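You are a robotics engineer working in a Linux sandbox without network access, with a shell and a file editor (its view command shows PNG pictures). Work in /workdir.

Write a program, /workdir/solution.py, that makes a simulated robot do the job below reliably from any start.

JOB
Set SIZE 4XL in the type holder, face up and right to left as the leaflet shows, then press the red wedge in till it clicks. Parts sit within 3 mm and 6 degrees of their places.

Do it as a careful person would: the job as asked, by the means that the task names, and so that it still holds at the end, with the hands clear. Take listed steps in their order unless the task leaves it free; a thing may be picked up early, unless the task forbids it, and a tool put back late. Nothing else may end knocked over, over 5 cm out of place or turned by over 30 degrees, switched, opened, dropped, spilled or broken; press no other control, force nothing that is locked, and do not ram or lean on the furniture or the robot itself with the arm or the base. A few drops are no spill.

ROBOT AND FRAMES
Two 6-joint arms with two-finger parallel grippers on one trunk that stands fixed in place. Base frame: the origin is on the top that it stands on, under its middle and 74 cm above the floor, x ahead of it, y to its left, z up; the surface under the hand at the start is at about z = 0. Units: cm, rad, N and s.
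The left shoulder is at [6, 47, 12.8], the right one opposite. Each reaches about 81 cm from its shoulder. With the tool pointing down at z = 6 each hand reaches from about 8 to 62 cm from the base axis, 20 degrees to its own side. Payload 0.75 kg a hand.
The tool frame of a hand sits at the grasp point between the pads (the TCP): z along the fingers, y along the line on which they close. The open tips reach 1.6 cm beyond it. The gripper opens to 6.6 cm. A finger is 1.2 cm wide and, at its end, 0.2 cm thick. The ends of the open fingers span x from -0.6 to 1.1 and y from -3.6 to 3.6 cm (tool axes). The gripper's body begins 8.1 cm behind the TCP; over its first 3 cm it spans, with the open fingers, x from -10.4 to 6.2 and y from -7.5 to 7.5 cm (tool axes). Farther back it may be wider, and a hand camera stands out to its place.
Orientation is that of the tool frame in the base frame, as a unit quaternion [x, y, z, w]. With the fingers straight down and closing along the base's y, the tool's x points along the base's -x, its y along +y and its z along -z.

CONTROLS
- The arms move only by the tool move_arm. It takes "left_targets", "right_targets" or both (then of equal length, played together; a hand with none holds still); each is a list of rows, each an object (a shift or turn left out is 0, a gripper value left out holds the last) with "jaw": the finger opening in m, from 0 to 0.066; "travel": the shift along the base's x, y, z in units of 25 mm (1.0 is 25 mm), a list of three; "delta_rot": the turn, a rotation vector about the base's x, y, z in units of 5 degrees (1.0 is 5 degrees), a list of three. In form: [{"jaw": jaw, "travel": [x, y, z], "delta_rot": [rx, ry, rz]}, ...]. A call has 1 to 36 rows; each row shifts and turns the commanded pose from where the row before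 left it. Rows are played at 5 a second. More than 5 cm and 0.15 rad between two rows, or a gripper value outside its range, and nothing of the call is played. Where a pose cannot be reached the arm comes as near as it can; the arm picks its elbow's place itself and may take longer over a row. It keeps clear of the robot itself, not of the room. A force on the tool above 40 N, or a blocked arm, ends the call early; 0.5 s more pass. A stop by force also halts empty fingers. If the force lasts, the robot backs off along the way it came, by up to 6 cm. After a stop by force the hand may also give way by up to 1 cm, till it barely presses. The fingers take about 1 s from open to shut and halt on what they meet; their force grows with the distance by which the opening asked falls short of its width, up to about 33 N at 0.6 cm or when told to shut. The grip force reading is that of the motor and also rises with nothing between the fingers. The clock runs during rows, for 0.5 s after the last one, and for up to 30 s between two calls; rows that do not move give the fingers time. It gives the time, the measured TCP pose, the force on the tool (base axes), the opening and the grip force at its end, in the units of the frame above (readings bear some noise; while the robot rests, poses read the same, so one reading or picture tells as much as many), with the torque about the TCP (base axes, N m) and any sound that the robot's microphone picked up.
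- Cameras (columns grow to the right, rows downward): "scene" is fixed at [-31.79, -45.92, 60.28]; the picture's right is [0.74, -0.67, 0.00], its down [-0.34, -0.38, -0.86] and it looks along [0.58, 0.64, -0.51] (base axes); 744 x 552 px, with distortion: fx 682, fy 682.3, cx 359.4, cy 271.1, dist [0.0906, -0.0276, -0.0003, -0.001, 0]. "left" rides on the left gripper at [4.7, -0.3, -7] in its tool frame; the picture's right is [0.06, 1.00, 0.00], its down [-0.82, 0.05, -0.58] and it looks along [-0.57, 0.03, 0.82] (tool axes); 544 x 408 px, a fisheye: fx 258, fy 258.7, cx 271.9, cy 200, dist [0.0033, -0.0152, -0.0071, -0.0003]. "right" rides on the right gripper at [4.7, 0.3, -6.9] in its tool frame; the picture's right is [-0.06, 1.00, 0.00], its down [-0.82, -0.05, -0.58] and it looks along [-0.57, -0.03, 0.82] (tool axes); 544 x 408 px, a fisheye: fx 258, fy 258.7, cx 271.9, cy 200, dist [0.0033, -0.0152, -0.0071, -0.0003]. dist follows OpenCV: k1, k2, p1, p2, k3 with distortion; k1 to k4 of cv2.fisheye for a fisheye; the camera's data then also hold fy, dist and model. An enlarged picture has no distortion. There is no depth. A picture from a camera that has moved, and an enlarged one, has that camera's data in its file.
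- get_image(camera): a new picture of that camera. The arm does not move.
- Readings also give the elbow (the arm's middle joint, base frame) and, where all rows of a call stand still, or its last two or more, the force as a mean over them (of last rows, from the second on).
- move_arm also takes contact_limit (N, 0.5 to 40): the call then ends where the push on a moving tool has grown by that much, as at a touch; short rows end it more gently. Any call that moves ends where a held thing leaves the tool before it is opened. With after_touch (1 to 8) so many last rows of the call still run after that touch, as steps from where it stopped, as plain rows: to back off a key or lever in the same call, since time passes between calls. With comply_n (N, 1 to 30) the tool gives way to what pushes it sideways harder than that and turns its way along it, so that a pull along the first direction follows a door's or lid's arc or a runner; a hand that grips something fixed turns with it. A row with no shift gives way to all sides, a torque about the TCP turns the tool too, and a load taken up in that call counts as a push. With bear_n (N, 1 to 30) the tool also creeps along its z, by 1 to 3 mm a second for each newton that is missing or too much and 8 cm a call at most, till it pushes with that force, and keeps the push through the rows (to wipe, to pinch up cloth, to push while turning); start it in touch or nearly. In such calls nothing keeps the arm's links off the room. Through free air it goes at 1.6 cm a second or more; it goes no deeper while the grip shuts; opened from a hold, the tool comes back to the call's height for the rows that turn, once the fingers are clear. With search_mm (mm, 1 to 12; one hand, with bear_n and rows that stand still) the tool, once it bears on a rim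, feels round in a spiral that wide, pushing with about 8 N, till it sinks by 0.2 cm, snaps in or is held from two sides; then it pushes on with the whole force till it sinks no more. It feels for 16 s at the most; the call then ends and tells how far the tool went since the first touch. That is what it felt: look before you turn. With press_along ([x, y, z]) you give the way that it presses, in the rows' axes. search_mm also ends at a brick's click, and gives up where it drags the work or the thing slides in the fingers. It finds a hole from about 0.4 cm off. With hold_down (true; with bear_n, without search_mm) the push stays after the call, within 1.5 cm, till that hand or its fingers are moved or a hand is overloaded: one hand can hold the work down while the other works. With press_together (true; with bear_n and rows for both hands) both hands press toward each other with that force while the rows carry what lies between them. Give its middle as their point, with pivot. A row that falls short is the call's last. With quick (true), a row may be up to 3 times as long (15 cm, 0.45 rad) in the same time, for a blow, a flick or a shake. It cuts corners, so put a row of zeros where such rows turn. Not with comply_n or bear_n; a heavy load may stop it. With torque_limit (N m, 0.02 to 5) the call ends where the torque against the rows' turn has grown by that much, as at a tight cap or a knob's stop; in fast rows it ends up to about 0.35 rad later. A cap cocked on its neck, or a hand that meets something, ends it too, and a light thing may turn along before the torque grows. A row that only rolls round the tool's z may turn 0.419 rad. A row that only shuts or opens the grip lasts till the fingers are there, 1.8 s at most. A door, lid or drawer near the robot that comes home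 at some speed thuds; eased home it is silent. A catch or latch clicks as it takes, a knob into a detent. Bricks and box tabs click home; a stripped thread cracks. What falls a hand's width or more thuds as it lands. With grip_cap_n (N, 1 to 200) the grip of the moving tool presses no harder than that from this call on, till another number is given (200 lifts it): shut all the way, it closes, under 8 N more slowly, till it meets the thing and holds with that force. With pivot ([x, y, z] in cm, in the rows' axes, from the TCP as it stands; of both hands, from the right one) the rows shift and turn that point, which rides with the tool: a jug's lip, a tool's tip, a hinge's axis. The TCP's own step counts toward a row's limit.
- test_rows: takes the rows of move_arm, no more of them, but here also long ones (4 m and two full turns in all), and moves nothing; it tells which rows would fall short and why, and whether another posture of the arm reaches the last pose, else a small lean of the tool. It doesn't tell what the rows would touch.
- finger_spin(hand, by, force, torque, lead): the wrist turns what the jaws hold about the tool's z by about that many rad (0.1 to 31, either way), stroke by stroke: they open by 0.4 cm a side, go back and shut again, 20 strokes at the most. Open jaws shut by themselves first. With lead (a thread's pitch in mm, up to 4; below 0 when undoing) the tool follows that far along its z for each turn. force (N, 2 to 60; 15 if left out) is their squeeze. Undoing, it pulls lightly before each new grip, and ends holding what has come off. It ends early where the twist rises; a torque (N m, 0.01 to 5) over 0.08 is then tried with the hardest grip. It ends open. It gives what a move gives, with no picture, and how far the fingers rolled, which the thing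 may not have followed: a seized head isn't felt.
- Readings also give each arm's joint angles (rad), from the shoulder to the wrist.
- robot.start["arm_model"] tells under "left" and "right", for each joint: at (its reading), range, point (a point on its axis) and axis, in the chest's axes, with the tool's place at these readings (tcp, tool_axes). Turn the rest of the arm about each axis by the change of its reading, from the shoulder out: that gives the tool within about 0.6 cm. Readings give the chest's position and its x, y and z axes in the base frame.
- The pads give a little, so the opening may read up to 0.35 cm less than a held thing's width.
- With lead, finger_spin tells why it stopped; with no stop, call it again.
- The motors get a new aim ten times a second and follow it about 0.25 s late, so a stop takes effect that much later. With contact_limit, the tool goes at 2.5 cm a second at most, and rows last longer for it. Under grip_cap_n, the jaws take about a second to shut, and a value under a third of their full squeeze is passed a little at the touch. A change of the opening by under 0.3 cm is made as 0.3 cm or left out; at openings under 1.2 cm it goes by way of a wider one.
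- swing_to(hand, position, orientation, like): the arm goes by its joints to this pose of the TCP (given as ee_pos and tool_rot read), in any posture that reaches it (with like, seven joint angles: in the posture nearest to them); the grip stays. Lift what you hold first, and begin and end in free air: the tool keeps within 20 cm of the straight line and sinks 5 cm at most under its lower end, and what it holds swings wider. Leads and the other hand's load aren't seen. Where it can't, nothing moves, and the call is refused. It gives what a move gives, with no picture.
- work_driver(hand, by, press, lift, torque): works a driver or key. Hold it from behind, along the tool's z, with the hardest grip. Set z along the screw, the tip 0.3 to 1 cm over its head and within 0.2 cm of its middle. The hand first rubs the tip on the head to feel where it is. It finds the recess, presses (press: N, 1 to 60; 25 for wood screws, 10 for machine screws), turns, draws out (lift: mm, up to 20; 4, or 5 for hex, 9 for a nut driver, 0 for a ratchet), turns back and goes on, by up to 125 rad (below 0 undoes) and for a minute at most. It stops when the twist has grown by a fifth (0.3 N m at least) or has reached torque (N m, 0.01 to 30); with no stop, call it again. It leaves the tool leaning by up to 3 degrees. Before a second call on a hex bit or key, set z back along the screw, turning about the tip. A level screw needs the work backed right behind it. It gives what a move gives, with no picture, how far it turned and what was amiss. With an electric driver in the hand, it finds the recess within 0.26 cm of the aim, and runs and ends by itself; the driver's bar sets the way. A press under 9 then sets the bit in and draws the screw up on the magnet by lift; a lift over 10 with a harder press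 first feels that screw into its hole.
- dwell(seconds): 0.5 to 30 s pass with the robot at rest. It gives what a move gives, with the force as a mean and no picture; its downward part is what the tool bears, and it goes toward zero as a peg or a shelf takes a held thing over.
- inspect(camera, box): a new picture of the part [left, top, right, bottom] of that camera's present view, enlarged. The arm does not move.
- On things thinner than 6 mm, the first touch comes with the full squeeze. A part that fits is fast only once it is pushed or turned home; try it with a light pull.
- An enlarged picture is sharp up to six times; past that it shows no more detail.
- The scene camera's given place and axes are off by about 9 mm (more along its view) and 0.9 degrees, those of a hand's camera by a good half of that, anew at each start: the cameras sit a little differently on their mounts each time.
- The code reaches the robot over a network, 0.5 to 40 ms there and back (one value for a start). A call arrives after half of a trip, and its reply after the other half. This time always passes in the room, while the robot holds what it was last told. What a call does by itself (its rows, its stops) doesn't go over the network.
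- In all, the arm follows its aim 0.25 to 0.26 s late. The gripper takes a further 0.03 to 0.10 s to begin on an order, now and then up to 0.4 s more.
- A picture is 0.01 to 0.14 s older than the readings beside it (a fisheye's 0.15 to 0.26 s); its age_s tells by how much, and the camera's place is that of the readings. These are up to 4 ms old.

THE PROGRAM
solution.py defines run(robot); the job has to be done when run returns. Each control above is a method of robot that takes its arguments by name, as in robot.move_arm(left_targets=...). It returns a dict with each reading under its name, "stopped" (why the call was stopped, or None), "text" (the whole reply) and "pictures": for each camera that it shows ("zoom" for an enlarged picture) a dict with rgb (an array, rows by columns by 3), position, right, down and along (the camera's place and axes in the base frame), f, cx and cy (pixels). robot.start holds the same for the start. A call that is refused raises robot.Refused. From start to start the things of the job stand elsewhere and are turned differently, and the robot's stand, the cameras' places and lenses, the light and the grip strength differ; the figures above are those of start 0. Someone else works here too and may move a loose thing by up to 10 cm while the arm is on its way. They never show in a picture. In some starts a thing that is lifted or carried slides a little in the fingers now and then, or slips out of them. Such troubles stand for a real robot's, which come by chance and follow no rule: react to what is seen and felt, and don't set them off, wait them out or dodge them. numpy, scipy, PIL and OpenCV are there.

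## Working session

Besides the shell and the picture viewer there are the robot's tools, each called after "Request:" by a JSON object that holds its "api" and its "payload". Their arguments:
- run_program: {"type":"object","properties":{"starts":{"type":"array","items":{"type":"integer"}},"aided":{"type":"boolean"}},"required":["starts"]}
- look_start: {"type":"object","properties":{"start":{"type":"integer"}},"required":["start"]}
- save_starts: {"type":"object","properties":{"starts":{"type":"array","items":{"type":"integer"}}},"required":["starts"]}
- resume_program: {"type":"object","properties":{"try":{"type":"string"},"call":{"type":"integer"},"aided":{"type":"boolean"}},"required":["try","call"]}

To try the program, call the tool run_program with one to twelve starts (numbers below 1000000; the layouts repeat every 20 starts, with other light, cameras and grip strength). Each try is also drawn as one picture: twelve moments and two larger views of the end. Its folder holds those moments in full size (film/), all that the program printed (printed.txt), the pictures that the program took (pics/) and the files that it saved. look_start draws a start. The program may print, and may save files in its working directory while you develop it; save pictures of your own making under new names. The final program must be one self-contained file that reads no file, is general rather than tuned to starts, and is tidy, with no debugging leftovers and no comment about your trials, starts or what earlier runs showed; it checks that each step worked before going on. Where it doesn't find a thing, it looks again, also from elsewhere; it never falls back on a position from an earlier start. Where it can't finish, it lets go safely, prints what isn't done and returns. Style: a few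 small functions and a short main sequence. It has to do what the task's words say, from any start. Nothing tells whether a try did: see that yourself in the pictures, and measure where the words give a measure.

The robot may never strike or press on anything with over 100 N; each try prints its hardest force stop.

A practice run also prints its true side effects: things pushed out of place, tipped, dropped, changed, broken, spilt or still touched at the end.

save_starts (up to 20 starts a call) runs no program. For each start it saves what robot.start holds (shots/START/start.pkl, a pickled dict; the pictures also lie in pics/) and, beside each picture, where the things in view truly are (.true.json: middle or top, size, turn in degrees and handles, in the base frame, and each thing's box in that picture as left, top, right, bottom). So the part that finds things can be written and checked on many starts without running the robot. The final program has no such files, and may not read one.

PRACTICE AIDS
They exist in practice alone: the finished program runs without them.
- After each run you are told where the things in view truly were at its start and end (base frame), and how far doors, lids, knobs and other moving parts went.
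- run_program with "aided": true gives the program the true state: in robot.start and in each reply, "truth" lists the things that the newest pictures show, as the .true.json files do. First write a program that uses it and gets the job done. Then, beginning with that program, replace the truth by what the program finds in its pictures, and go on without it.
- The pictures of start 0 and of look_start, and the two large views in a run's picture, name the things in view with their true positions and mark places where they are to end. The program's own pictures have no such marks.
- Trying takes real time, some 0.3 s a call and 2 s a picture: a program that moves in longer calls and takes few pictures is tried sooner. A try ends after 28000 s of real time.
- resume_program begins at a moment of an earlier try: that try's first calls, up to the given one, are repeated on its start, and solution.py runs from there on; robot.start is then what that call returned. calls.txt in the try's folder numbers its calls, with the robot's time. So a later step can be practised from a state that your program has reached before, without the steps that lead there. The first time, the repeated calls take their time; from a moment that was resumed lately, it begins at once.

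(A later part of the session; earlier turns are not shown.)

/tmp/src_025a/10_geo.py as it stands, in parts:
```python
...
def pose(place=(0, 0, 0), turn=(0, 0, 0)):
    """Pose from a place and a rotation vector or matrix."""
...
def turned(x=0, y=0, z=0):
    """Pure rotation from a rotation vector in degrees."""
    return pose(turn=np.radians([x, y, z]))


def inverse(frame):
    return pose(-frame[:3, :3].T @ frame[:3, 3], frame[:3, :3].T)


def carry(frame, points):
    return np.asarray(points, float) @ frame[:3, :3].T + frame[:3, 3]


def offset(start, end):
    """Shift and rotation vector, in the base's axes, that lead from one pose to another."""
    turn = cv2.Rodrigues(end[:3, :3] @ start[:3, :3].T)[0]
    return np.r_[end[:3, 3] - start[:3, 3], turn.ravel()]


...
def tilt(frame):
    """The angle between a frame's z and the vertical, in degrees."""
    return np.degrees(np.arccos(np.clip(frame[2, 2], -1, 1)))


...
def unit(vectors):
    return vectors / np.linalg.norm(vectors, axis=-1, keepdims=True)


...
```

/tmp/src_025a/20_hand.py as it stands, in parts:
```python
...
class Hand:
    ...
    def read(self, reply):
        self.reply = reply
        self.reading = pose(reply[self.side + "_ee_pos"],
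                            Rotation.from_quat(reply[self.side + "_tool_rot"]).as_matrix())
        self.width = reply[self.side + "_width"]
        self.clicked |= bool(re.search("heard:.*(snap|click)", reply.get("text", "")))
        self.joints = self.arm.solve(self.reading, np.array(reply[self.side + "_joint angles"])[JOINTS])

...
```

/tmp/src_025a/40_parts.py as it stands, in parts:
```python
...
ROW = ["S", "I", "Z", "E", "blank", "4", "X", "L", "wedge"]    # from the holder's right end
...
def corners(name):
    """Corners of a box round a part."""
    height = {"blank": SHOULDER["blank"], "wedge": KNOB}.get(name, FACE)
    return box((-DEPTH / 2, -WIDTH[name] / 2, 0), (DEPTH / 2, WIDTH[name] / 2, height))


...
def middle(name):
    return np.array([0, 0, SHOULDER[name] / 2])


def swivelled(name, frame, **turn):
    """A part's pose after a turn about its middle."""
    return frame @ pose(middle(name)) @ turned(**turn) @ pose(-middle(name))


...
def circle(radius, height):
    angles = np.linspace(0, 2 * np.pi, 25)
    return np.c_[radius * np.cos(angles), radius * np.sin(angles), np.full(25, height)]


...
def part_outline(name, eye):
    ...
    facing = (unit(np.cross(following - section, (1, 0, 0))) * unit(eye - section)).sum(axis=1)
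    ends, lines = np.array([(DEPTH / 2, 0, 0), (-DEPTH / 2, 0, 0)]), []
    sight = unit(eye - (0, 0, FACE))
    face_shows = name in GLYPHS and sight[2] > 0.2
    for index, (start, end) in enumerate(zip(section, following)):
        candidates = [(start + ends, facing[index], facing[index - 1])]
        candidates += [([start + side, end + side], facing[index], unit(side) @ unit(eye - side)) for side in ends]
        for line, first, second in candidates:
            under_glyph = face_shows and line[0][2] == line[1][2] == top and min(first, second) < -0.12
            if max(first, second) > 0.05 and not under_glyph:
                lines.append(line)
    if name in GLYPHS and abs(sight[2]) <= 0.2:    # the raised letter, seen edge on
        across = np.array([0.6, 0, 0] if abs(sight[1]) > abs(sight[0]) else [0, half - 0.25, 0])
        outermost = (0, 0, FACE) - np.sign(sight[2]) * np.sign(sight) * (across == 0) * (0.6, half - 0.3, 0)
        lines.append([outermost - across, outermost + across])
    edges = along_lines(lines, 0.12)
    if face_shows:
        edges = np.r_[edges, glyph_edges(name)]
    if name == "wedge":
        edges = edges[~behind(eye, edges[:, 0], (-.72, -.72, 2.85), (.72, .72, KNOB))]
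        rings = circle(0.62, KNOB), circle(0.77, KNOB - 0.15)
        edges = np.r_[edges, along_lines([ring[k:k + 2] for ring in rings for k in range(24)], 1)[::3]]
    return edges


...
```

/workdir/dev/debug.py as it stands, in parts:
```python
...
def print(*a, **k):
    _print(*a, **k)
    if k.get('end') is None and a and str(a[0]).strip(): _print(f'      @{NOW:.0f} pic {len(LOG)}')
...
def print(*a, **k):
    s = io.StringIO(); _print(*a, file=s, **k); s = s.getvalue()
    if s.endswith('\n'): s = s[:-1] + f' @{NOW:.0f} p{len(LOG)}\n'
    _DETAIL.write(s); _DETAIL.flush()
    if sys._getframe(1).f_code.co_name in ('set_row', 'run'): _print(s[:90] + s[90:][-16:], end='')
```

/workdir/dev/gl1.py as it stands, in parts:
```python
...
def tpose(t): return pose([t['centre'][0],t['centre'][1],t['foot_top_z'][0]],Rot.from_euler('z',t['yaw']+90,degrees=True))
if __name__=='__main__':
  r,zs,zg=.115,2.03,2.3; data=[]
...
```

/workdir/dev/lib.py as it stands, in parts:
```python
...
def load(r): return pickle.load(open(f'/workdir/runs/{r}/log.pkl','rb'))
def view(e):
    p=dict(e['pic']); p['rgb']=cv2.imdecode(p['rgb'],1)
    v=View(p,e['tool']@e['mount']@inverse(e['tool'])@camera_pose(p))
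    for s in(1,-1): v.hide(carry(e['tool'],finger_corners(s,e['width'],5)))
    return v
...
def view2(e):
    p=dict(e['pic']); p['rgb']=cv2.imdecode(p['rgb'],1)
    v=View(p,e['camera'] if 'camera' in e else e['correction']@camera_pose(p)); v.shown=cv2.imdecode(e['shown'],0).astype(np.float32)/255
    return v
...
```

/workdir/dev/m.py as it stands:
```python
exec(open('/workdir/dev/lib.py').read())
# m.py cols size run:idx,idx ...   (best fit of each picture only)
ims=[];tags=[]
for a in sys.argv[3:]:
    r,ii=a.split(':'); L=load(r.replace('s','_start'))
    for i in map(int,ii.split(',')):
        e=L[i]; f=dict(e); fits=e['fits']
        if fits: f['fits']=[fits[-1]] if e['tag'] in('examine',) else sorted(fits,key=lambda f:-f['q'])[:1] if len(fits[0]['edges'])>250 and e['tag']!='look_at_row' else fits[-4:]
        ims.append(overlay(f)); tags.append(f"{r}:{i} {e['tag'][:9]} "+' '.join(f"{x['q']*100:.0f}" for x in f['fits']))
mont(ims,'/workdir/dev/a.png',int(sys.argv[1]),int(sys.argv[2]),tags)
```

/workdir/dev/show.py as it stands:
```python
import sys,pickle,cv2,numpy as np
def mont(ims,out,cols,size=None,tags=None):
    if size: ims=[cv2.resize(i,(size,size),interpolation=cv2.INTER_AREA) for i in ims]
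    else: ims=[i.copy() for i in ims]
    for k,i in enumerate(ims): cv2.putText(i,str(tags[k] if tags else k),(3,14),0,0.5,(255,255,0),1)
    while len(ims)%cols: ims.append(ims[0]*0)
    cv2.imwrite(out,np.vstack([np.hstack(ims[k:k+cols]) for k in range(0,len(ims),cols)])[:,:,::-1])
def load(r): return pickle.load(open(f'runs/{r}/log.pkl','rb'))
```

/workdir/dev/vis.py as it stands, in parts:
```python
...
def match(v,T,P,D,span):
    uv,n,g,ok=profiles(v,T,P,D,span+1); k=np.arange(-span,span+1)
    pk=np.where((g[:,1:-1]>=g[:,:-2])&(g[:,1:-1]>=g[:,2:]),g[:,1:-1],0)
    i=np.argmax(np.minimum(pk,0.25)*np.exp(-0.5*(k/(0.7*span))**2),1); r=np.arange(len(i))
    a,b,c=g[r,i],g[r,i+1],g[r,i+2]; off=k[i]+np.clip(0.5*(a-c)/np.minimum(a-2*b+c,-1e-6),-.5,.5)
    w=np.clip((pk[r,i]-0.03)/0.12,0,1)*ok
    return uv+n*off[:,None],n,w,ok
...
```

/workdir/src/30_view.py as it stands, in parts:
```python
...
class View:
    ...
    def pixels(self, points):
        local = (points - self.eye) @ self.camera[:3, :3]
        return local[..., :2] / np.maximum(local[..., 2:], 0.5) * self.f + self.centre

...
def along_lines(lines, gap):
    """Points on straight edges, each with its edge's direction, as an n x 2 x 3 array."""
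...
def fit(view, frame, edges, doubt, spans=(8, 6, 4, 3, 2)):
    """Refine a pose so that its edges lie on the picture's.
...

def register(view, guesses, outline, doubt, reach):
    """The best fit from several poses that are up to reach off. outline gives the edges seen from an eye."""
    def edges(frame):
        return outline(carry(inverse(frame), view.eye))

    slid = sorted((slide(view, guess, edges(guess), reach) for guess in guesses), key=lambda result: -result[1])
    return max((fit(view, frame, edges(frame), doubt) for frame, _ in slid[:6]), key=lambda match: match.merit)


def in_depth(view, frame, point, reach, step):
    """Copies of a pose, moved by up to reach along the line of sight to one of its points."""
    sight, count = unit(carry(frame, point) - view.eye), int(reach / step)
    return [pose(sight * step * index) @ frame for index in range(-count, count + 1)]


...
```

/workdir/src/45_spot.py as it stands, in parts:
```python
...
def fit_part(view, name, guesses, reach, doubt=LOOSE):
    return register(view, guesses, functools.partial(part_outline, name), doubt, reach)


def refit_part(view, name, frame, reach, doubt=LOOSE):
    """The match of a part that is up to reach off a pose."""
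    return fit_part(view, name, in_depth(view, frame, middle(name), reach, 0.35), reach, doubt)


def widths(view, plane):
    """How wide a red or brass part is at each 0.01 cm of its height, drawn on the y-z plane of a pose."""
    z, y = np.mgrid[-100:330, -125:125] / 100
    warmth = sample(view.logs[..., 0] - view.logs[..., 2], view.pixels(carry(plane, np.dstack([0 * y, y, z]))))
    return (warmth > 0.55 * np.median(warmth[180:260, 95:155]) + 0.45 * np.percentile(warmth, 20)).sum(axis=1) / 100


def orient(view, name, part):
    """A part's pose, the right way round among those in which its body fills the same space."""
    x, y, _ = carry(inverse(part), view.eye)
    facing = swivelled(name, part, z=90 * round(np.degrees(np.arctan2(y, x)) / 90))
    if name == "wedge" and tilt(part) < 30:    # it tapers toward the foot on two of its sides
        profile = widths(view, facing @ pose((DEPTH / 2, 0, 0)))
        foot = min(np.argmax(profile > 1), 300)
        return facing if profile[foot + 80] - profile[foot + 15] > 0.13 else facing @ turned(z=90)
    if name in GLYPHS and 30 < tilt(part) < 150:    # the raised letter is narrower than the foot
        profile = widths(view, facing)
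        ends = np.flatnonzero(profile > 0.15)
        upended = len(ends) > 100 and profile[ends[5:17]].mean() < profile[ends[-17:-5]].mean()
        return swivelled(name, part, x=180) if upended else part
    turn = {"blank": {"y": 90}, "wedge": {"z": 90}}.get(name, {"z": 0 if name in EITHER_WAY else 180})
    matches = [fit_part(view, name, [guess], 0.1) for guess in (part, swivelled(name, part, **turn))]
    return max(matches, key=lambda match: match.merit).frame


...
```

View /workdir/dev/a.png

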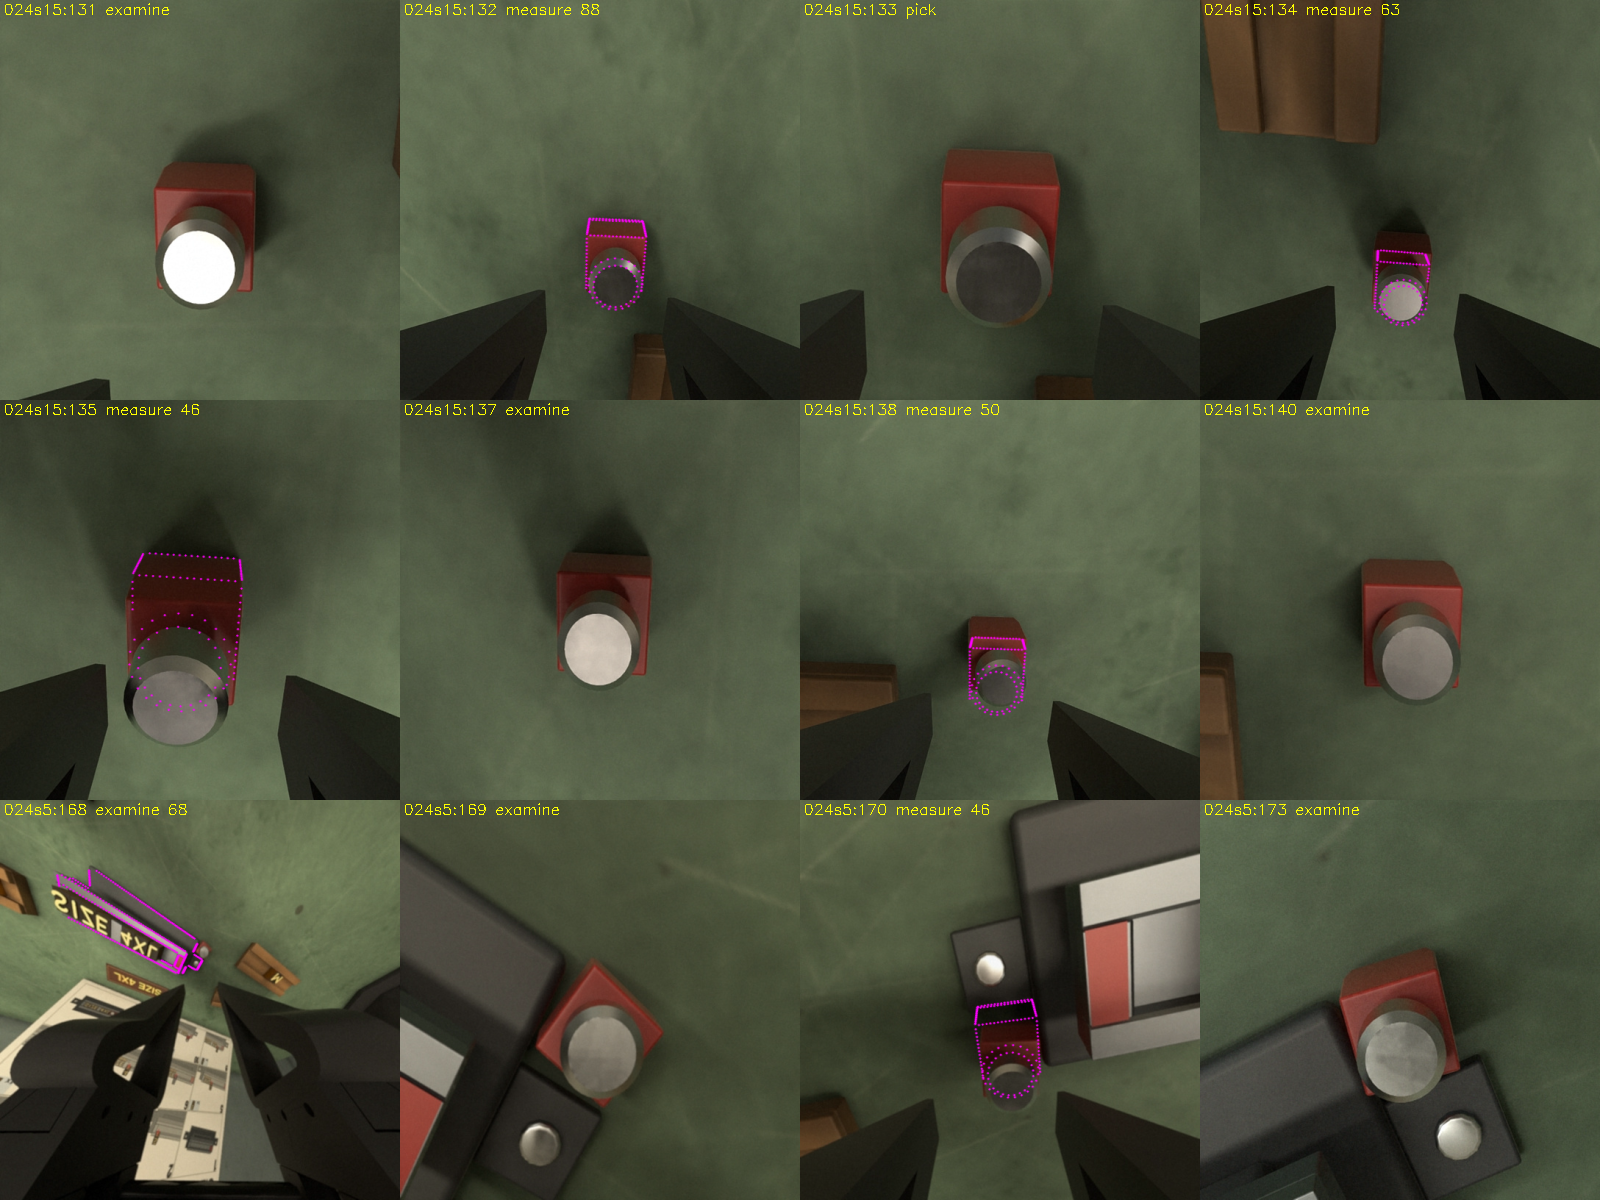

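```bash
cd /workdir; export OMP_NUM_THREADS=1; cat > /tmp/w.py <<'EOF'
exec(open('/workdir/dev/lib.py').read())
ims=[];tags=[]
for r,ii in (('024_start15',(143,144,145,149)),('024_start5',(179,181)),):
    L=load(r)
    for i in ii:
        e=L[i]; f=e['fits'][-1]; v=view2(e)
        c=v.pixels(carry(f['frame'],(0,0,2.6))).astype(int); h=int(2.4*v.f/np.linalg.norm(v.eye-f['frame'][:3,3]-(0,0,2.5)))
        im=cv2.resize(v.rgb,None,fx=2,fy=2,interpolation=cv2.INTER_CUBIC)
        im=(255*(im/255.)**.6).astype(np.uint8)
        for u in v.pixels(carry(f['frame'],f['edges'][:,0])): cv2.circle(im,tuple(np.rint((u*2+.5)*8).astype(int)),10,(0,255,255),-1,cv2.LINE_AA,3)
        im=cv2.getRectSubPix(im,(4*h,4*h),(2.*c[0],2.*c[1]))
        ims.append(im); tags.append(f"{i} {f['q']:.2f} tilt {tilt(f['frame']):.1f}")
mont(ims,'dev/a.png',3,520,tags)
EOF
python /tmp/w.py
```

```text
(no output)
```

View /workdir/dev/a.png

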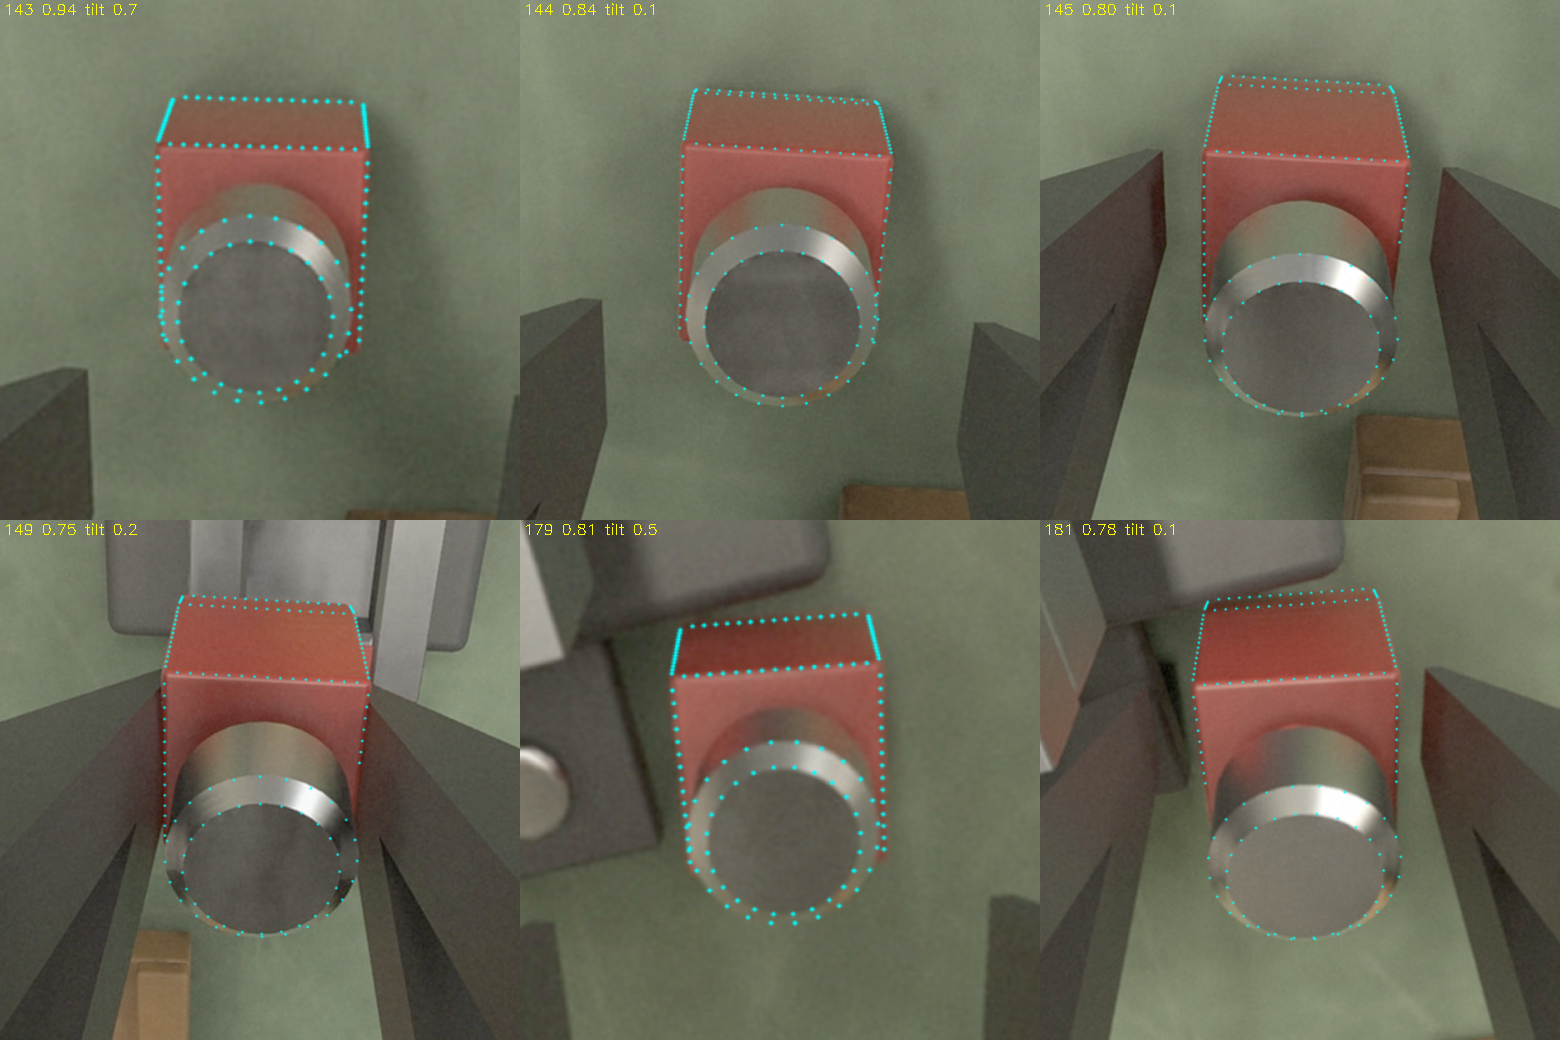

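```bash
cd /workdir; export OMP_NUM_THREADS=1; cat > dev/mkpart.py <<'EOF'
exec(open('/workdir/dev/lib.py').read())
D=[]
for r in sys.argv[1:]:
    L=load(r)
    for i,e in enumerate(L):
        if e['tag']!='measure' or not e['fits'] or len(e['row'])>8: continue
        f=e['fits'][-1]; name=ROW[len(e['row'])]
        D.append(dict(run=r,i=i,name=name,e={k:v for k,v in e.items() if k!='fits'},ref=f['frame'],q=f['q'],guess=f['guess'],wide=L[i-1]['tag']!='measure' or np.linalg.norm(L[i-1]['point']-e['point'])>9 or e['pic']['f']<700))
pickle.dump(D,open('/tmp/part.pkl','wb'))
for d in D:
    if d['e']['pic']['f']<900: print(d['run'][-2:],d['i'],d['name'],round(d['q'],2),round(d['e']['pic']['f']),(offset(d['guess'],d['ref'])*[1,1,1,57,57,57]).round(1))
EOF
python dev/mkpart.py 024_start0 024_start5 024_start15 | awk '$5<760' | head -60
```

```text
t0 19 S 0.96 722 [-0.2  0.1  0.2  1.3 -0.2  0.6]
t0 31 I 0.92 640 [-0.5 -0.4  0.1  0.1  0.9  0. ]
t0 45 Z 0.99 664 [-0.7 -0.4  0.1  0.6 -1.6 -0.3]
t0 57 E 0.99 632 [-0.7  0.1  0.  -0.2  0.4 -0.1]
t0 69 blank 0.82 606 [ 0.4 -0.9  0.2 -0.4  1.6  0.2]
t0 92 4 0.99 565 [-0.3 -0.3  0.2  0.8  0.7 -0.5]
t0 106 X 0.71 578 [0.2 0.8 1.  2.2 1.9 1. ]
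t0 121 L 0.99 535 [-0.6 -0.3  0.2  1.3 -0.6 -0.5]
t0 133 wedge 0.79 560 [ 0.6 -0.2  0.2  0.7 -1.4  0.6]
t0 135 wedge 0.87 567 [-0.6  0.7  0.  -0.2 -0.4  0.2]
t0 137 wedge 0.8 636 [-0.  -0.   0.1  0.5  0.1 -0.8]
t5 19 S 0.97 628 [-0.2 -0.2  0.   4.6  0.5 -1.1]
t5 50 I 0.99 551 [ 0.1  0.5  0.7  0.3  0.9 -2. ]
t5 62 Z 0.96 641 [ 0.1 -0.3 -0.1  0.2  0.3 -0.9]
t5 87 blank 0.76 724 [-0.1 -0.8  0.8 -4.5  0.6  0.3]
t5 95 blank 1.0 747 [-0.7 -0.6 -0.3 -5.9  2.3 -1.9]
t5 104 blank 0.97 688 [ 0.2 -0.9  0.1  0.3  3.9 -0.7]
t5 117 4 0.97 646 [-0.4 -0.7  0.2  2.8 -1.8 -0.7]
t5 134 X 1.0 684 [ 0.4 -0.   0.6 -1.   1.1 -0.6]
t5 151 L 0.88 671 [-0.8 -0.2  0.1  1.  -1.6 -0.8]
t5 170 wedge 0.46 555 [ 0.  -0.3  0.3 -0.6 -1.8  4.2]
t5 177 wedge 0.88 569 [-0.   0.  -0.  -0.9  0.7 -0.1]
t5 179 wedge 0.81 573 [-0.   0.   0.   0.5 -0.2  0.4]
t5 181 wedge 0.78 654 [ 0.1  0.   0.  -0.1  0.   0.5]
15 31 I 0.98 632 [ 0.   0.4  0.4 -0.2  2.2  0.5]
15 45 Z 1.0 744 [-0.6  0.   0.1  0.2 -0.3 -1. ]
15 59 E 1.0 680 [ 0.4  0.2 -0.1 -0.3  3.1 -0.1]
15 73 blank 0.93 668 [ 0.2 -0.1  0.3  0.   1.8 -0.6]
15 107 X 0.96 696 [-0.1 -0.   0.2  1.1 -0.9  0.2]
15 132 wedge 0.88 574 [-0.2  0.6  0.1 -0.   0.9  0.8]
15 134 wedge 0.63 586 [-0.9 -1.8 -1.1 -4.2  3.9 -1. ]
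15 138 wedge 0.5 571 [-1.1  0.6 -0.6  2.1  4.   1.3]
15 141 wedge 0.89 582 [ 0.2 -0.1 -0.1  3.3 -3.7 -1.5]
15 143 wedge 0.94 576 [0.2 0.  0.2 0.6 0.3 1.6]
15 145 wedge 0.8 690 [-0.1 -0.   0.  -0.1  0.   0.3]
```

```bash
cd /workdir; export OMP_NUM_THREADS=1; cat > /tmp/pb.py <<'EOF'
exec(open('/workdir/dev/lib.py').read())
D=pickle.load(open('/tmp/part.pkl','rb'))
def wide(d):
    e=d['e']; dist=np.linalg.norm(e['point']-e['camera'][:3,3]); r=np.tan(np.arctan2(272,e['pic']['f']))*dist
    return r>(5.2 if d['name']=='wedge' else 4)
W=[d for d in D if wide(d) and d['q']>.7]
def pbench(fn,sub,seeds=(0,1,2),amp=(1.5,1.5,1,4,4,5),reach=2.5):
    ok=n=0; t=time.time(); bad=[]; qs=[]
    for seed in seeds:
      rng=np.random.default_rng(seed)
      for d in sub:
        v=view2(d['e']); ref=d['ref']; name=d['name']
        p=rng.uniform(-1,1,6)*amp
        c=carry(ref,middle(name)); g=pose(p[:3]+c)@turned(*p[3:])@pose(-c)@ref
        m=fn(v,name,g,reach)
        o=offset(ref@pose(middle(name)),m.frame@pose(middle(name)))
        good=np.abs(o[:3]).max()<.3 and np.abs(o[3:]).max()<.05
        ok+=good; n+=1
        if good: qs.append(m.share)
        else: bad.append(f"{d['run'][-2:]}:{d['i']}{name[0]}:{m.share:.2f}/{d['q']:.2f}"+str((o*[1,1,1,57,57,57]).round(1)).replace(' ',','). replace(',,',','))
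    print(fn.__name__,ok,n,f'{(time.time()-t)/n:.2f}s q {np.mean(qs):.2f} min {np.min(qs):.2f}',' '.join(bad[:8]),flush=True)
WW=[d for d in W if d['name']=='wedge']; WL=[d for d in W if d['name']!='wedge']
if __name__=='__main__':
    pbench(refit_part,WW,range(6)); pbench(refit_part,WL)
EOF
python /tmp/pb.py
python - <<'EOF'
p='/workdir/src/40_parts.py'; s=open(p).read()
s=s.replace('''            under_glyph = face_shows and line[0][2] == line[1][2] == top and min(first, second) < -0.12
            if max(first, second) > 0.05 and not under_glyph:
''','''            under_glyph = face_shows and line[0][2] == line[1][2] == top and min(first, second) < -0.12
            faint = line[0][2] == line[1][2] == 0.6 and min(first, second) > 0.05
            if max(first, second) > 0.05 and not under_glyph and not faint:
''')
s=s.replace('''    edges = along_lines(lines, 0.12)
''','''    edges = along_lines(lines, 0.1)
    apparent = np.linalg.norm(np.cross(edges[:, 1], unit(eye - edges[:, 0])), axis=1)
    edges = edges[np.diff(np.floor(np.cumsum(apparent)), prepend=0) > 0]    # evenly spaced in the picture
''')
s=s.replace('''for ring in rings for k in range(24)], 1)[::3]]''','''for ring in rings for k in range(24)], 1)[::2]]''')
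open(p,'w').write(s)
EOF
python /tmp/pb.py
```

```text
refit_part 31 42 0.19s q 0.85 min 0.49 t5:177w:0.27/0.88[,0.5,-0.8,2.,-3.3,3.7,-2.6] 15:143w:0.59/0.94[,0.2,0.7,-1.2,4.2,1.5,0.6] t5:179w:0.65/0.81[,0.,-0.3,1.,,0.6,-1.6,-0.3] t5:179w:0.28/0.81[,1.9,-0.8,0.1,0.7,3.,,2.8] 15:141w:0.77/0.89[,0.,,0.1,0.2,5.8,-2.1,1.8] t0:133w:0.36/0.79[,1.1,-0.9,-1.2,1.8,-2.8,-0.1] t5:179w:0.44/0.81[,1.8,-0.9,0.5,5.1,-6.8,3.1] 15:141w:0.77/0.89[-0.,,0.,,0.7,5.7,-2.2,2.,]
refit_part 48 81 0.17s q 0.96 min 0.82 t0:45Z:0.48/0.99[-0.1,-0.,-0.5,-2.2,3.3,-1.,] t0:106X:0.94/0.71[,0.2,0.2,-0.4,-1.8,-1.2,-0.6] t5:62Z:0.38/0.96[-0.9,-1.,-1.4,0.4,3.3,3.3] t5:87b:0.86/0.76[,0.,-0.,-0.,-5.5,-0.7,0.3] t5:104b:0.47/0.97[,0.3,-1.,-1.7,4.9,2.1,-1.6] t5:151L:0.48/0.88[-0.5,-0.3,-1.,-1.7,4.5,-0.8] 15:19S:0.51/0.97[-0.,-0.,,0.4,-3.6,4.3,1.,] 15:59E:0.60/1.00[,0.5,0.2,-1.6,-0.9,3.8,-0.6]
refit_part 32 42 0.20s q 0.87 min 0.53 t5:177w:0.31/0.88[,2.1,-0.5,-0.6,-0.7,4.6,8.8] t0:135w:0.55/0.87[-0.1,0.1,-0.4,-1.5,0.7,-0.2] 15:132w:0.38/0.88[,0.,,0.1,-0.5,-1.4,-3.2,-0.4] t5:179w:0.35/0.81[,1.7,-0.8,0.5,5.2,-5.8,-0.8] 15:132w:0.46/0.88[,0.,-0.1,0.2,0.4,-2.9,0.,] 15:141w:0.69/0.89[,0.1,0.1,0.2,6.4,-4.,,1.5] t0:133w:0.69/0.79[,0.,-0.1,-0.,-1.5,-0.8,-3.1] t0:135w:0.42/0.87[-0.,,0.,-0.6,4.4,5.5,1.3]
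refit_part 50 81 0.16s q 0.95 min 0.61 t0:45Z:0.20/0.99[,0.4,0.2,-1.2,-4.5,5.6,0.9] t0:106X:0.94/0.71[,0.1,0.2,-0.4,-1.7,-1.2,-0.5] t5:62Z:0.30/0.96[-0.9,-1.,-0.1,-4.5,0.7,0.9] t5:87b:0.88/0.76[-0.,-0.,-0.,-5.7,-0.7,0.4] t5:104b:0.40/0.97[,0.1,-0.6,-2.4,1.3,2.8,-1.5] 15:45Z:0.44/1.00[,0.7,-0.,,1.7,-3.8,4.,,1.4] 15:59E:0.59/1.00[,0.6,0.,-2.,-0.,,4.7,0.1] 15:73b:0.66/0.93[-0.2,0.1,0.4,2.1,2.9,0.4]
```

```bash
cd /workdir; export OMP_NUM_THREADS=1; cat > /tmp/pb2.py <<'EOF'
__name__='x'; exec(open('/tmp/pb.py').read())
W=[d for d in W if not (d['i'] in (106,87))]
WW=[d for d in W if d['name']=='wedge']; WL=[d for d in W if d['name']!='wedge']
merit=lambda m:m.merit
def at(name,frame,other): return pose(carry(other,middle(name))-carry(frame,middle(name)))@frame
def v1(view,name,frame,reach):
    best=refit_part(view,name,frame,reach)
    for _ in range(2):
        base=at(name,frame,best.frame)
        guesses=[swivelled(name,g,z=yaw) for g in in_depth(view,base,middle(name),2.1,.35) for yaw in(-4,0,4)]
        best=max(best,fit_part(view,name,guesses,1),key=merit)
        if best.share>.85: break
    return best
def v2(view,name,frame,reach):
    best=refit_part(view,name,frame,reach)
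    if best.share<.85:
        guesses=[swivelled(name,g,z=yaw) for x in(-1.5,0,1.5) for y in(-1.5,0,1.5) for g in in_depth(view,pose(view.camera[:3,:2]@(x,y))@frame,middle(name),2,.4) for yaw in(-3,3)]
        best=max(best,fit_part(view,name,guesses,.9),key=merit)
    return best
def v3(view,name,frame,reach):
    best=v2(view,name,frame,reach)
    if best.share<.85:
        guesses=[swivelled(name,g,x=x,y=y) for g in in_depth(view,best.frame,middle(name),.6,.3) for x in(-4,0,4) for y in(-4,0,4)]
        best=max(best,fit_part(view,name,guesses,.3),key=merit)
    return best
def v4(view,name,frame,reach):
    best=v1(view,name,frame,reach)
    if best.share<.85:
        guesses=[swivelled(name,g,x=x,y=y) for g in in_depth(view,best.frame,middle(name),.6,.3) for x in(-4,0,4) for y in(-4,0,4)]
        best=max(best,fit_part(view,name,guesses,.3),key=merit)
    return best
if 1:
  for f in (v1,v2,v3,v4):
    pbench(f,WW,range(6)); pbench(f,WL)
EOF
python /tmp/pb2.py | cut -c1-420
```

```text
v1 39 42 0.43s q 0.91 min 0.75 t5:177w:0.37/0.88[,2.5,-0.1,-3.2,-3.5,2.8,8.6] t5:179w:0.40/0.81[,1.7,-0.7,0.9,3.,-5.3,0.1] 15:141w:0.83/0.89[,0.1,0.1,0.,,2.9,-2.3,1.3]
v1 71 75 0.31s q 0.96 min 0.83 t5:50I:0.29/0.99[0.,0.8,1.6,2.1,2.5,1.8] t5:62Z:0.37/0.96[-0.9,-1.6,-1.4,0.1,-2.2,-0.3] t5:95b:0.97/1.00[-0.,-0.,-0.,-3.1,1.5,0.2] t5:95b:1.00/1.00[-0.,,0.,,0.1,2.2,2.9,-0.6]
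v2 40 42 0.56s q 0.90 min 0.75 t5:179w:0.52/0.81[-0.1,-0.8,1.9,6.1,-4.4,8.4] 15:141w:0.82/0.89[,0.1,0.1,0.,,2.9,-2.3,1.5]
v2 73 75 0.33s q 0.96 min 0.83 t5:95b:0.97/1.00[-0.,-0.,-0.,-3.1,1.5,0.2] t5:95b:1.00/1.00[-0.,,0.,,0.1,2.2,2.9,-0.6]
v3 41 42 0.57s q 0.91 min 0.85 t5:179w:0.52/0.81[-0.1,-0.8,1.9,6.1,-4.4,8.4]
v3 73 75 0.32s q 0.96 min 0.85 t5:95b:0.97/1.00[-0.,-0.,-0.,-3.1,1.5,0.2] t5:95b:1.00/1.00[-0.,,0.,,0.1,2.2,2.9,-0.6]
v4 40 42 0.46s q 0.92 min 0.85 t5:177w:0.38/0.88[,2.5,-0.,-3.3,-3.7,3.1,8.6] t5:179w:0.40/0.81[,1.7,-0.7,0.9,3.,-5.3,0.1]
v4 71 75 0.34s q 0.96 min 0.85 t5:50I:0.29/0.99[0.1,0.5,1.9,5.1,3.1,2.5] t5:62Z:0.37/0.96[-0.9,-1.6,-1.4,0.1,-2.2,-0.3] t5:95b:0.97/1.00[-0.,-0.,-0.,-3.1,1.5,0.2] t5:95b:1.00/1.00[-0.,,0.,,0.1,2.2,2.9,-0.6]
```

```bash
cd /workdir; export OMP_NUM_THREADS=1; python - <<'EOF'
p='/workdir/src/30_view.py'; s=open(p).read()
s=s.replace('''    return max((fit(view, frame, edges(frame), doubt) for frame, _ in slid[:6]), key=lambda match: match.merit)
''','''    return best_of(*(fit(view, frame, edges(frame), doubt) for frame, _ in slid[:6]))
''')
s=s.replace('''def register(view''','''def best_of(*matches):
    return max(matches, key=lambda match: match.merit)


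def register(view''')
open(p,'w').write(s)
p='/workdir/src/45_spot.py'; s=open(p).read()
a=s.index('def refit_part('); b=s.index('def widths(')
s=s[:a]+'''def refit_part(view, name, frame, reach):
    """The match of a part that is up to reach off a pose. The search goes on while the match is poor."""
    best = fit_part(view, name, in_depth(view, frame, middle(name), reach, 0.35), reach)
    if best.share < 0.85:
        aside = [pose(view.camera[:3, :2] @ shift * reach) for shift in itertools.product((-0.6, 0, 0.6), repeat=2)]
        guesses = [swivelled(name, guess, z=yaw) for shift in aside for yaw in (-3, 3)
                   for guess in in_depth(view, shift @ frame, middle(name), 0.85 * reach, 0.4)]
        best = best_of(best, fit_part(view, name, guesses, 0.36 * reach))
    if best.share < 0.85:
        guesses = [swivelled(name, guess, x=x, y=y) for x, y in itertools.product((-4, 0, 4), repeat=2)
                   for guess in in_depth(view, best.frame, middle(name), 0.6, 0.3)]
        best = best_of(best, fit_part(view, name, guesses, 0.3))
    return best


'''+s[b:]
s=s.replace('''    matches = [fit_part(view, name, [guess], 0.1) for guess in (part, swivelled(name, part, **turn))]
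    return max(matches, key=lambda match: match.merit).frame
''','''    return best_of(*(fit_part(view, name, [guess], 0.1) for guess in (part, swivelled(name, part, **turn)))).frame
''')
open(p,'w').write(s)
EOF
cat runs/024_start8/detail.txt | cut -c1-260; python dev/ls.py 024_start8 800 1500 | cut -c1-2500
```

```text
 miss [-0.03 -0.04 -0.01]
S right steps 0 tip [-0.01  0.04  1.32] z [ 0.    0.17 -0.99] cam -1.0 H0.91 s80 s66 [-0.14 -0.1   0.08] s63 [-0.02  0.06  0.65] s68 [-0.13 -0.08 -0.1 ] s68 [-0.03 -0.02  0.29] down [-0.06  0.84  0.17] slid [-0.07  0.14  0.18] down [-0.07  0.13  0.18] H0.92 S9
 miss [ 0.06 -0.07 -0.07]
I left steps 2 tip [0.   0.03 1.  ] z [-0.   -0.96 -0.3 ] cam -0.0 put down @260 p46
 miss [ 0.15 -0.01  0.15]
I left steps 2 tip [ 0.   -0.33  0.92] z [-0.   -1.    0.02] cam 0.0 put down @314 p54
 miss [ 0.06 -0.13 -0.1 ]
I left steps 1 tip [ 0.   -0.15  0.98] z [-0.    0.79 -0.61] cam -1.0 put down @361 p62
 miss [0.05 0.01 0.32]
I left steps 2 tip [0.01 0.26 1.15] z [-0.   -1.    0.04] cam -0.0 put down @420 p70
 miss [ 0.14 -0.13  0.07]
I left steps 2 tip [ 0.   -0.25  1.12] z [-0.   -1.   -0.01] cam -0.0 put down @476 p78
 miss [ 0.19 -0.31 -0.18]
I left steps 1 tip [ 0.01 -0.18  0.97] z [-0.    0.79 -0.62] cam -1.0 put down @530 p86
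 miss [ 0.04 -0.06  0.2 ]
I left steps 2 tip [-0.06  0.01  0.97] z [-1.   -0.    0.04] cam -0.0 put down @599 p95
 miss [ 0.15 -0.02  0.02]
I left steps 1 tip [-0.34  0.01  0.78] z [-0.77 -0.   -0.64] cam -0.0 put down @645 p103
 miss [ 0.07 -0.01  0.08]
I left steps 0 tip [0.01 0.08 1.23] z [-0.   -0.18 -0.98] cam -1.0 H0.94 s76 s57 [-0.11  0.01  0.01] s51 [0.02 0.04 0.1 ] down [-0.04  0.79  0.27] slid [-0.02  0.25  0.25] down [-0.04  0.25  0.27] H0.96 S99 0.00 I100 0.07 @722 p117
 miss [ 0.03 -0.09  0.04]
Z left steps 0 tip [ 0.01 -0.05  1.05] z [ 0.    0.17 -0.99] cam -1.0 H0.86 s81 s74 [-0.14 -0.05  0.1 ] s79 [-0.02  0.04  0.1 ] down [-0.01  1.04 -0.06] slid [ 0.04  0.17 -0.06] down [-0.01  0.13 -0.03] H0.93 S100 -0.01 I100 -0.00 Z99 0.14 @812 p133
 miss [ 0.08 -0.08  0.02]
E left steps 0 tip [0.01 0.09 1.27] z [-0.01 -0.01 -1.  ] cam -1.0 H0.94 s61 s73 [0.02 0.09 0.02] down [-0.    0.89  0.01] slid [ 0.    0.21 -0.02] down [-0.01  0.16  0.01] H0.95 S99 -0.01 I100 0.00 Z99 0.11 E98 0.12 @860 p145
blank: stopped in row 8 (right hand): the force on the tool passed its limit at 48 N (the readings are from after the stop); the commanded pose is now the measured one @892 p149
blank: stopped in row 8 (left hand): the arm was blocked (hand on something outside); the commanded pose is now the measured one @960 p155
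blank: stopped in row 8 (right hand): the force on the tool passed its limit at 46 N (the readings are from after the stop); the commanded pose is now the measured one @1005 p162
blank: stopped in row 8 (left hand): the arm was blocked (hand on something outside); the commanded pose is now the measured one @1073 p168
blank: stopped in row 8 (right hand): the force on the tool passed its limit at 46 N (the readings are from after the stop); the commanded pose is now the measured one @1120 p175
blank: stopped in row 3 (right hand): the force on the tool passed its limit at 40 N (the readings are from after the stop); the commanded pose is now the measured one @1165 p182
blank: stopped in row 8 (left hand): the arm was blocked (hand on something outside); the commanded pose is now the measured one @1234 p188
blank: stopped in row 8 (right hand): the force on the tool passed its limit at 45 N (the readings are from after the stop); the commanded pose is now the measured one @1279 p195
blank: stopped in row 8 (right hand): the force on the tool passed its limit at 48 N (the readings are from after the stop); the commanded pose is now the measured one @1331 p202
blank: stopped in row 8 (left hand): the arm was blocked (hand on something outside); the commanded pose is now the measured one @1400 p208
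blank: stopped in row 8 (left hand): the arm was blocked (hand on something outside); the commanded pose is now the measured one @1456 p213
blank: stopped in row 3 (right hand): the force on the tool passed its limit at 46 N (the readings are from after the stop); the commanded pose is now the measured one @1490 p220
Stopped: too many tries with blank @1495 p220
Not seen in place: blank, 4, X, L, wedge @1501 p220
132 l look_at t812 100,100,99 | 133 l examine t817 86 | 134 l examine t817 98,62 | 135 l measure t823 100 | 136 l measure t828 89 | 137 l measure t829 91 | 138 l measure t832 87 | 139 l holder_ t838 94,94 | 140 l holder_ t840 61 | 141 l measure t840 80 | 142 l holder_ t845 73 | 143 l measure t845 81 | 144 l look_at t860 100,99,98 | 145 r examine t873 81,67,100 | 146 r examine t873 95,95 | 147 r examine t873 100,67 | 148 r measure t888 100 | 149 l examine t912 87,68,98 | 150 l examine t912 94,93 | 151 l examine t912 95,58 | 152 l measure t924 87 | 153 l measure t941 72 | 154 l measure t958 70 | 155 l examine t972 78,80,99 | 156 l examine t972 97,97 | 157 l examine t972 100,61 | 158 r examine t985 84,68,100 | 159 r examine t985 93,99 | 160 r examine t985 100,59 | 161 r measure t1000 100 | 162 l examine t1025 81,83,100 | 163 l examine t1025 93,93 | 164 l examine t1025 95,61 | 165 l measure t1037 100 | 166 l measure t1054 71 | 167 l measure t1071 73 | 168 l examine t1085 78,77,100 | 169 l examine t1085 95,97 | 170 l examine t1085 92,60 | 171 r examine t1099 85,76,94 | 172 r examine t1099 95,99 | 173 r examine t1099 80,75 | 174 r measure t1114 92 | 175 l examine t1141 68,59,100 | 176 l examine t1141 92,88,92 | 177 l examine t1141 88,69 | 178 r examine t1156 84,80,100 | 179 r examine t1156 98,98 | 180 r examine t1156 87,53 | 181 r measure t1164 61 | 182 l examine t1181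 66,62,100 | 183 l examine t1181 95,93 | 184 l examine t1181 93,58 | 185 l measure t1193 99 | 186 l measure t1210 72 | 187 l measure t1227 68 | 188 l examine t1246 78,77,100 | 189 l examine t1246 97,98 | 190 l examine t1246 83,55 | 191 r examine t1259 86,84,100 | 192 r examine t1259 94,98 | 193 r examine t1259 100,48 | 194 r measure t1274 100 | 195 l examine t1299 77,64,100 | 196 l examine t1299 92,80,92 | 197 l examine t1299 91,62 | 198 r examine t1311 84,84,100 | 199 r examine t1311 98,98 | 200 r examine t1311 80,47 | 201 r measure t1327 96 | 202 l examine t1352 68,56,100 | 203 l examine t1352 93,93 | 204 l examine t1352 87,66 | 205 l measure t1364 100 | 206 l measure t1381 73 | 207 l measure t1398 70 | 208 l examine t1412 81,74,99 | 209 l examine t1412 98,98 | 210 l examine t1412 92,60 | 211 l measure t1421 88 | 212 l measure t1438 71 | 213 l examine t1468 84,77,100 | 214 l examine t1468 96,96 | 215 l examine t1468 91,59 | 216 r examine t1481 85,84,100 | 217 r examine t1481 96,99 | 218 r examine t1481 87,47 | 219 r measure t1489 59
```

```bash
cd /workdir; export OMP_NUM_THREADS=1; python dev/m.py 4 400 024s8:145,146,147,148,149,152,153,154; python - <<'EOF'
exec(open('/workdir/dev/lib.py').read())
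L=load('024_start8')
for i in (145,149,155,158,162,168,171,175):
    e=L[i]; f=e['fits'][-1]['frame']; h=L[i+1]['fits'][-1]['frame']
    print(i,'low',carry(f,corners('blank'))[:,2].min().round(2),'rel holder',carry(inverse(h)@f,middle('blank')), 'tilt',round(tilt(f)))
# lowest corner of true parts in examine, over all runs
for r in ('024_start0','024_start5','024_start15','024_start8'):
    L=load(r); out=[]
    for i,e in enumerate(L[:146] if r[-1]=='8' else L):
        if e['tag']=='examine' and e['fits'] and L[i-1]['tag']!='examine':
            n=ROW[len(e['row'])]; out.append(f"{n[0]}{carry(e['fits'][-1]['frame'],corners(n))[:,2].min():.1f}")
    print(r,*out)
EOF
```

```text
145 low 2.62 rel holder [-0.22 -8.44  2.91] tilt 86
149 low 1.99 rel holder [-0.41 -8.34  2.61] tilt 87
155 low 1.16 rel holder [ 0.28 -8.38  1.94] tilt 88
158 low 2.6 rel holder [ 0.04 -8.27  3.18] tilt 90
162 low 1.24 rel holder [-0.31 -8.36  1.94] tilt 92
168 low 1.17 rel holder [ 0.29 -8.35  1.93] tilt 88
171 low 1.41 rel holder [ 0.01 -8.44  2.22] tilt 96
175 low 2.03 rel holder [-0.22 -8.3   2.49] tilt 88
024_start0 S-0.3 I-0.3 Z-0.2 E-0.2 b-0.7 4-0.2 4-0.2 X0.8 L-1.1 w-0.3
024_start5 S-0.5 I-0.7 Z0.1 E-0.3 b-1.0 b-0.6 b-0.7 4-0.2 X-0.2 w-0.8 w-0.7
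024_start15 S-0.2 I-0.2 Z0.0 E-0.1 4-0.3 X-0.5 L2.2 w-0.3 w0.4 w-0.4
024_start8 S0.0 I-0.1 I-0.5 I-0.4 I-0.6 I-0.6 I-0.4 I-0.6 I-1.2 I-0.5 Z0.0 E-0.5 b2.6
```

View /workdir/dev/a.png

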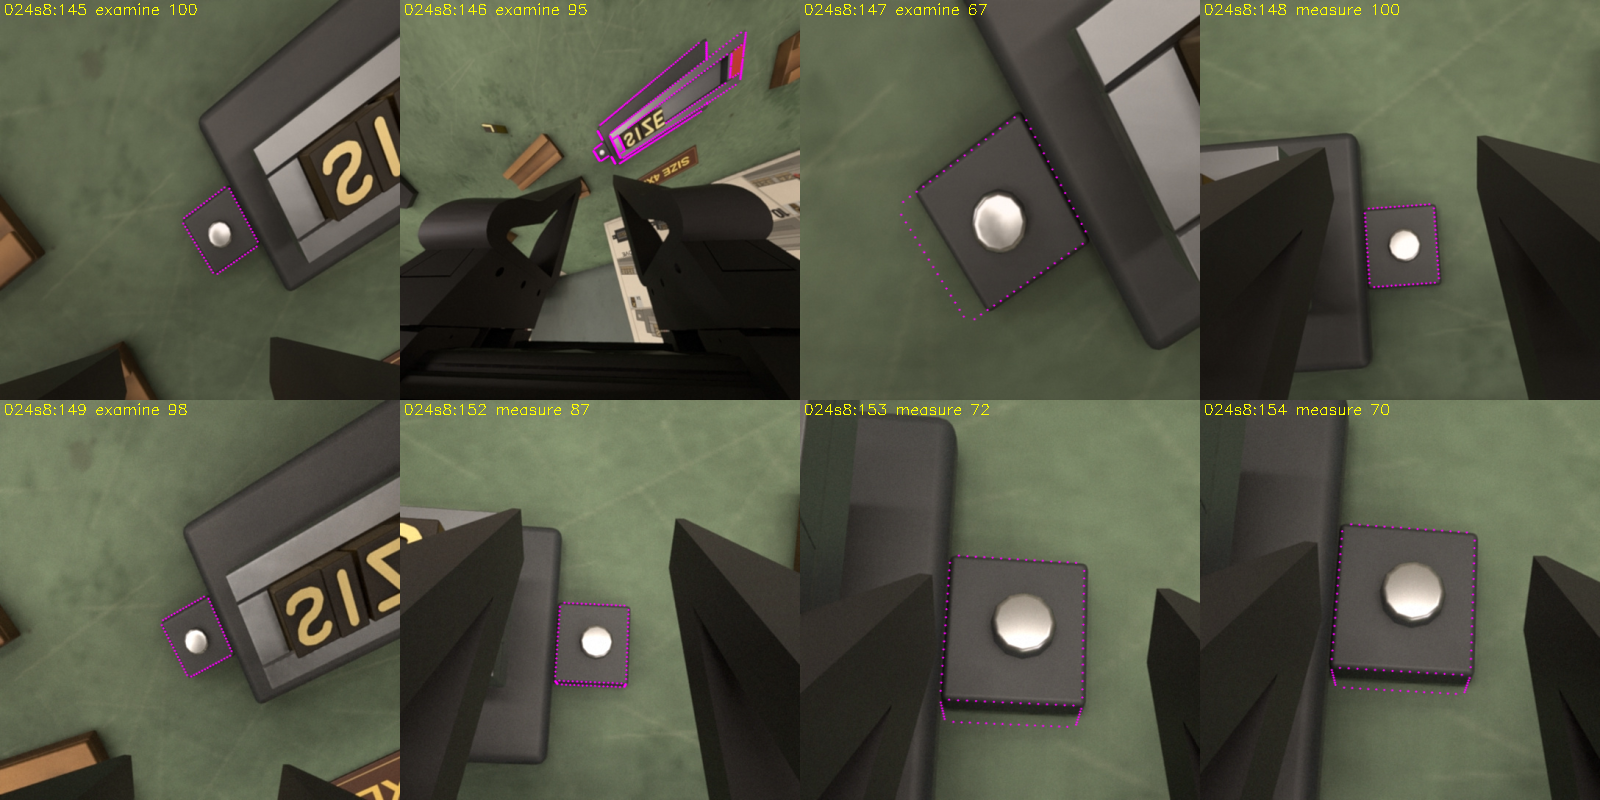

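```bash
cd /workdir; export OMP_NUM_THREADS=1; ls runs/024_start15 runs/024_start15/film | head -40; grep -n -E " (77[0-9]|78[0-9]|79[0-9]|80[0-4]|81[0-9]|82[0-9])\.[0-9]" runs/024_start15/calls.txt | cut -c1-250 | tail -40
```

```text
runs/024_start15:
calls.txt
detail.txt
film
film.png
log.pkl
pics
printed.txt
solution.py

runs/024_start15/film:
00_0s.png
01_35s.png
02_60s.png
03_99s.png
04_150s.png
05_211s.png
06_262s.png
07_364s.png
08_503s.png
09_658s.png
10_732s.png
11_836s.png
527:527 771.1 s move_arm
528:528 771.2 s inspect
529:529 771.4 s inspect
530:530 772.8 s move_arm
531:531 774.9 s move_arm
532:532 777.0 s move_arm
533:533 777.0 s inspect
534:534 777.3 s inspect
535:535 778.7 s move_arm
536:536 780.8 s move_arm
537:537 782.8 s move_arm
538:538 782.8 s inspect
539:539 783.0 s inspect
540:540 784.2 s move_arm
541:541 787.3 s move_arm
542:542 790.4 s move_arm
543:543 793.5 s move_arm
544:544 796.6 s move_arm
545:545 799.8 s move_arm
546:546 800.7 s move_arm
547:547 801.6 s move_arm
548:548 802.5 s move_arm
549:549 804.4 s move_arm
550:550 804.5 s inspect
555:555 811.0 s move_arm
556:556 811.0 s inspect
557:557 811.3 s inspect
558:558 813.6 s move_arm
559:559 815.5 s move_arm
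560:560 815.5 s inspect
561:561 815.8 s inspect
562:562 816.9 s move_arm
563:563 820.1 s move_arm
564:564 823.2 s move_arm
565:565 824.3 s move_arm
566:566 826.2 s move_arm
567:567 827.9 s move_arm
568:568 827.9 s inspect
```

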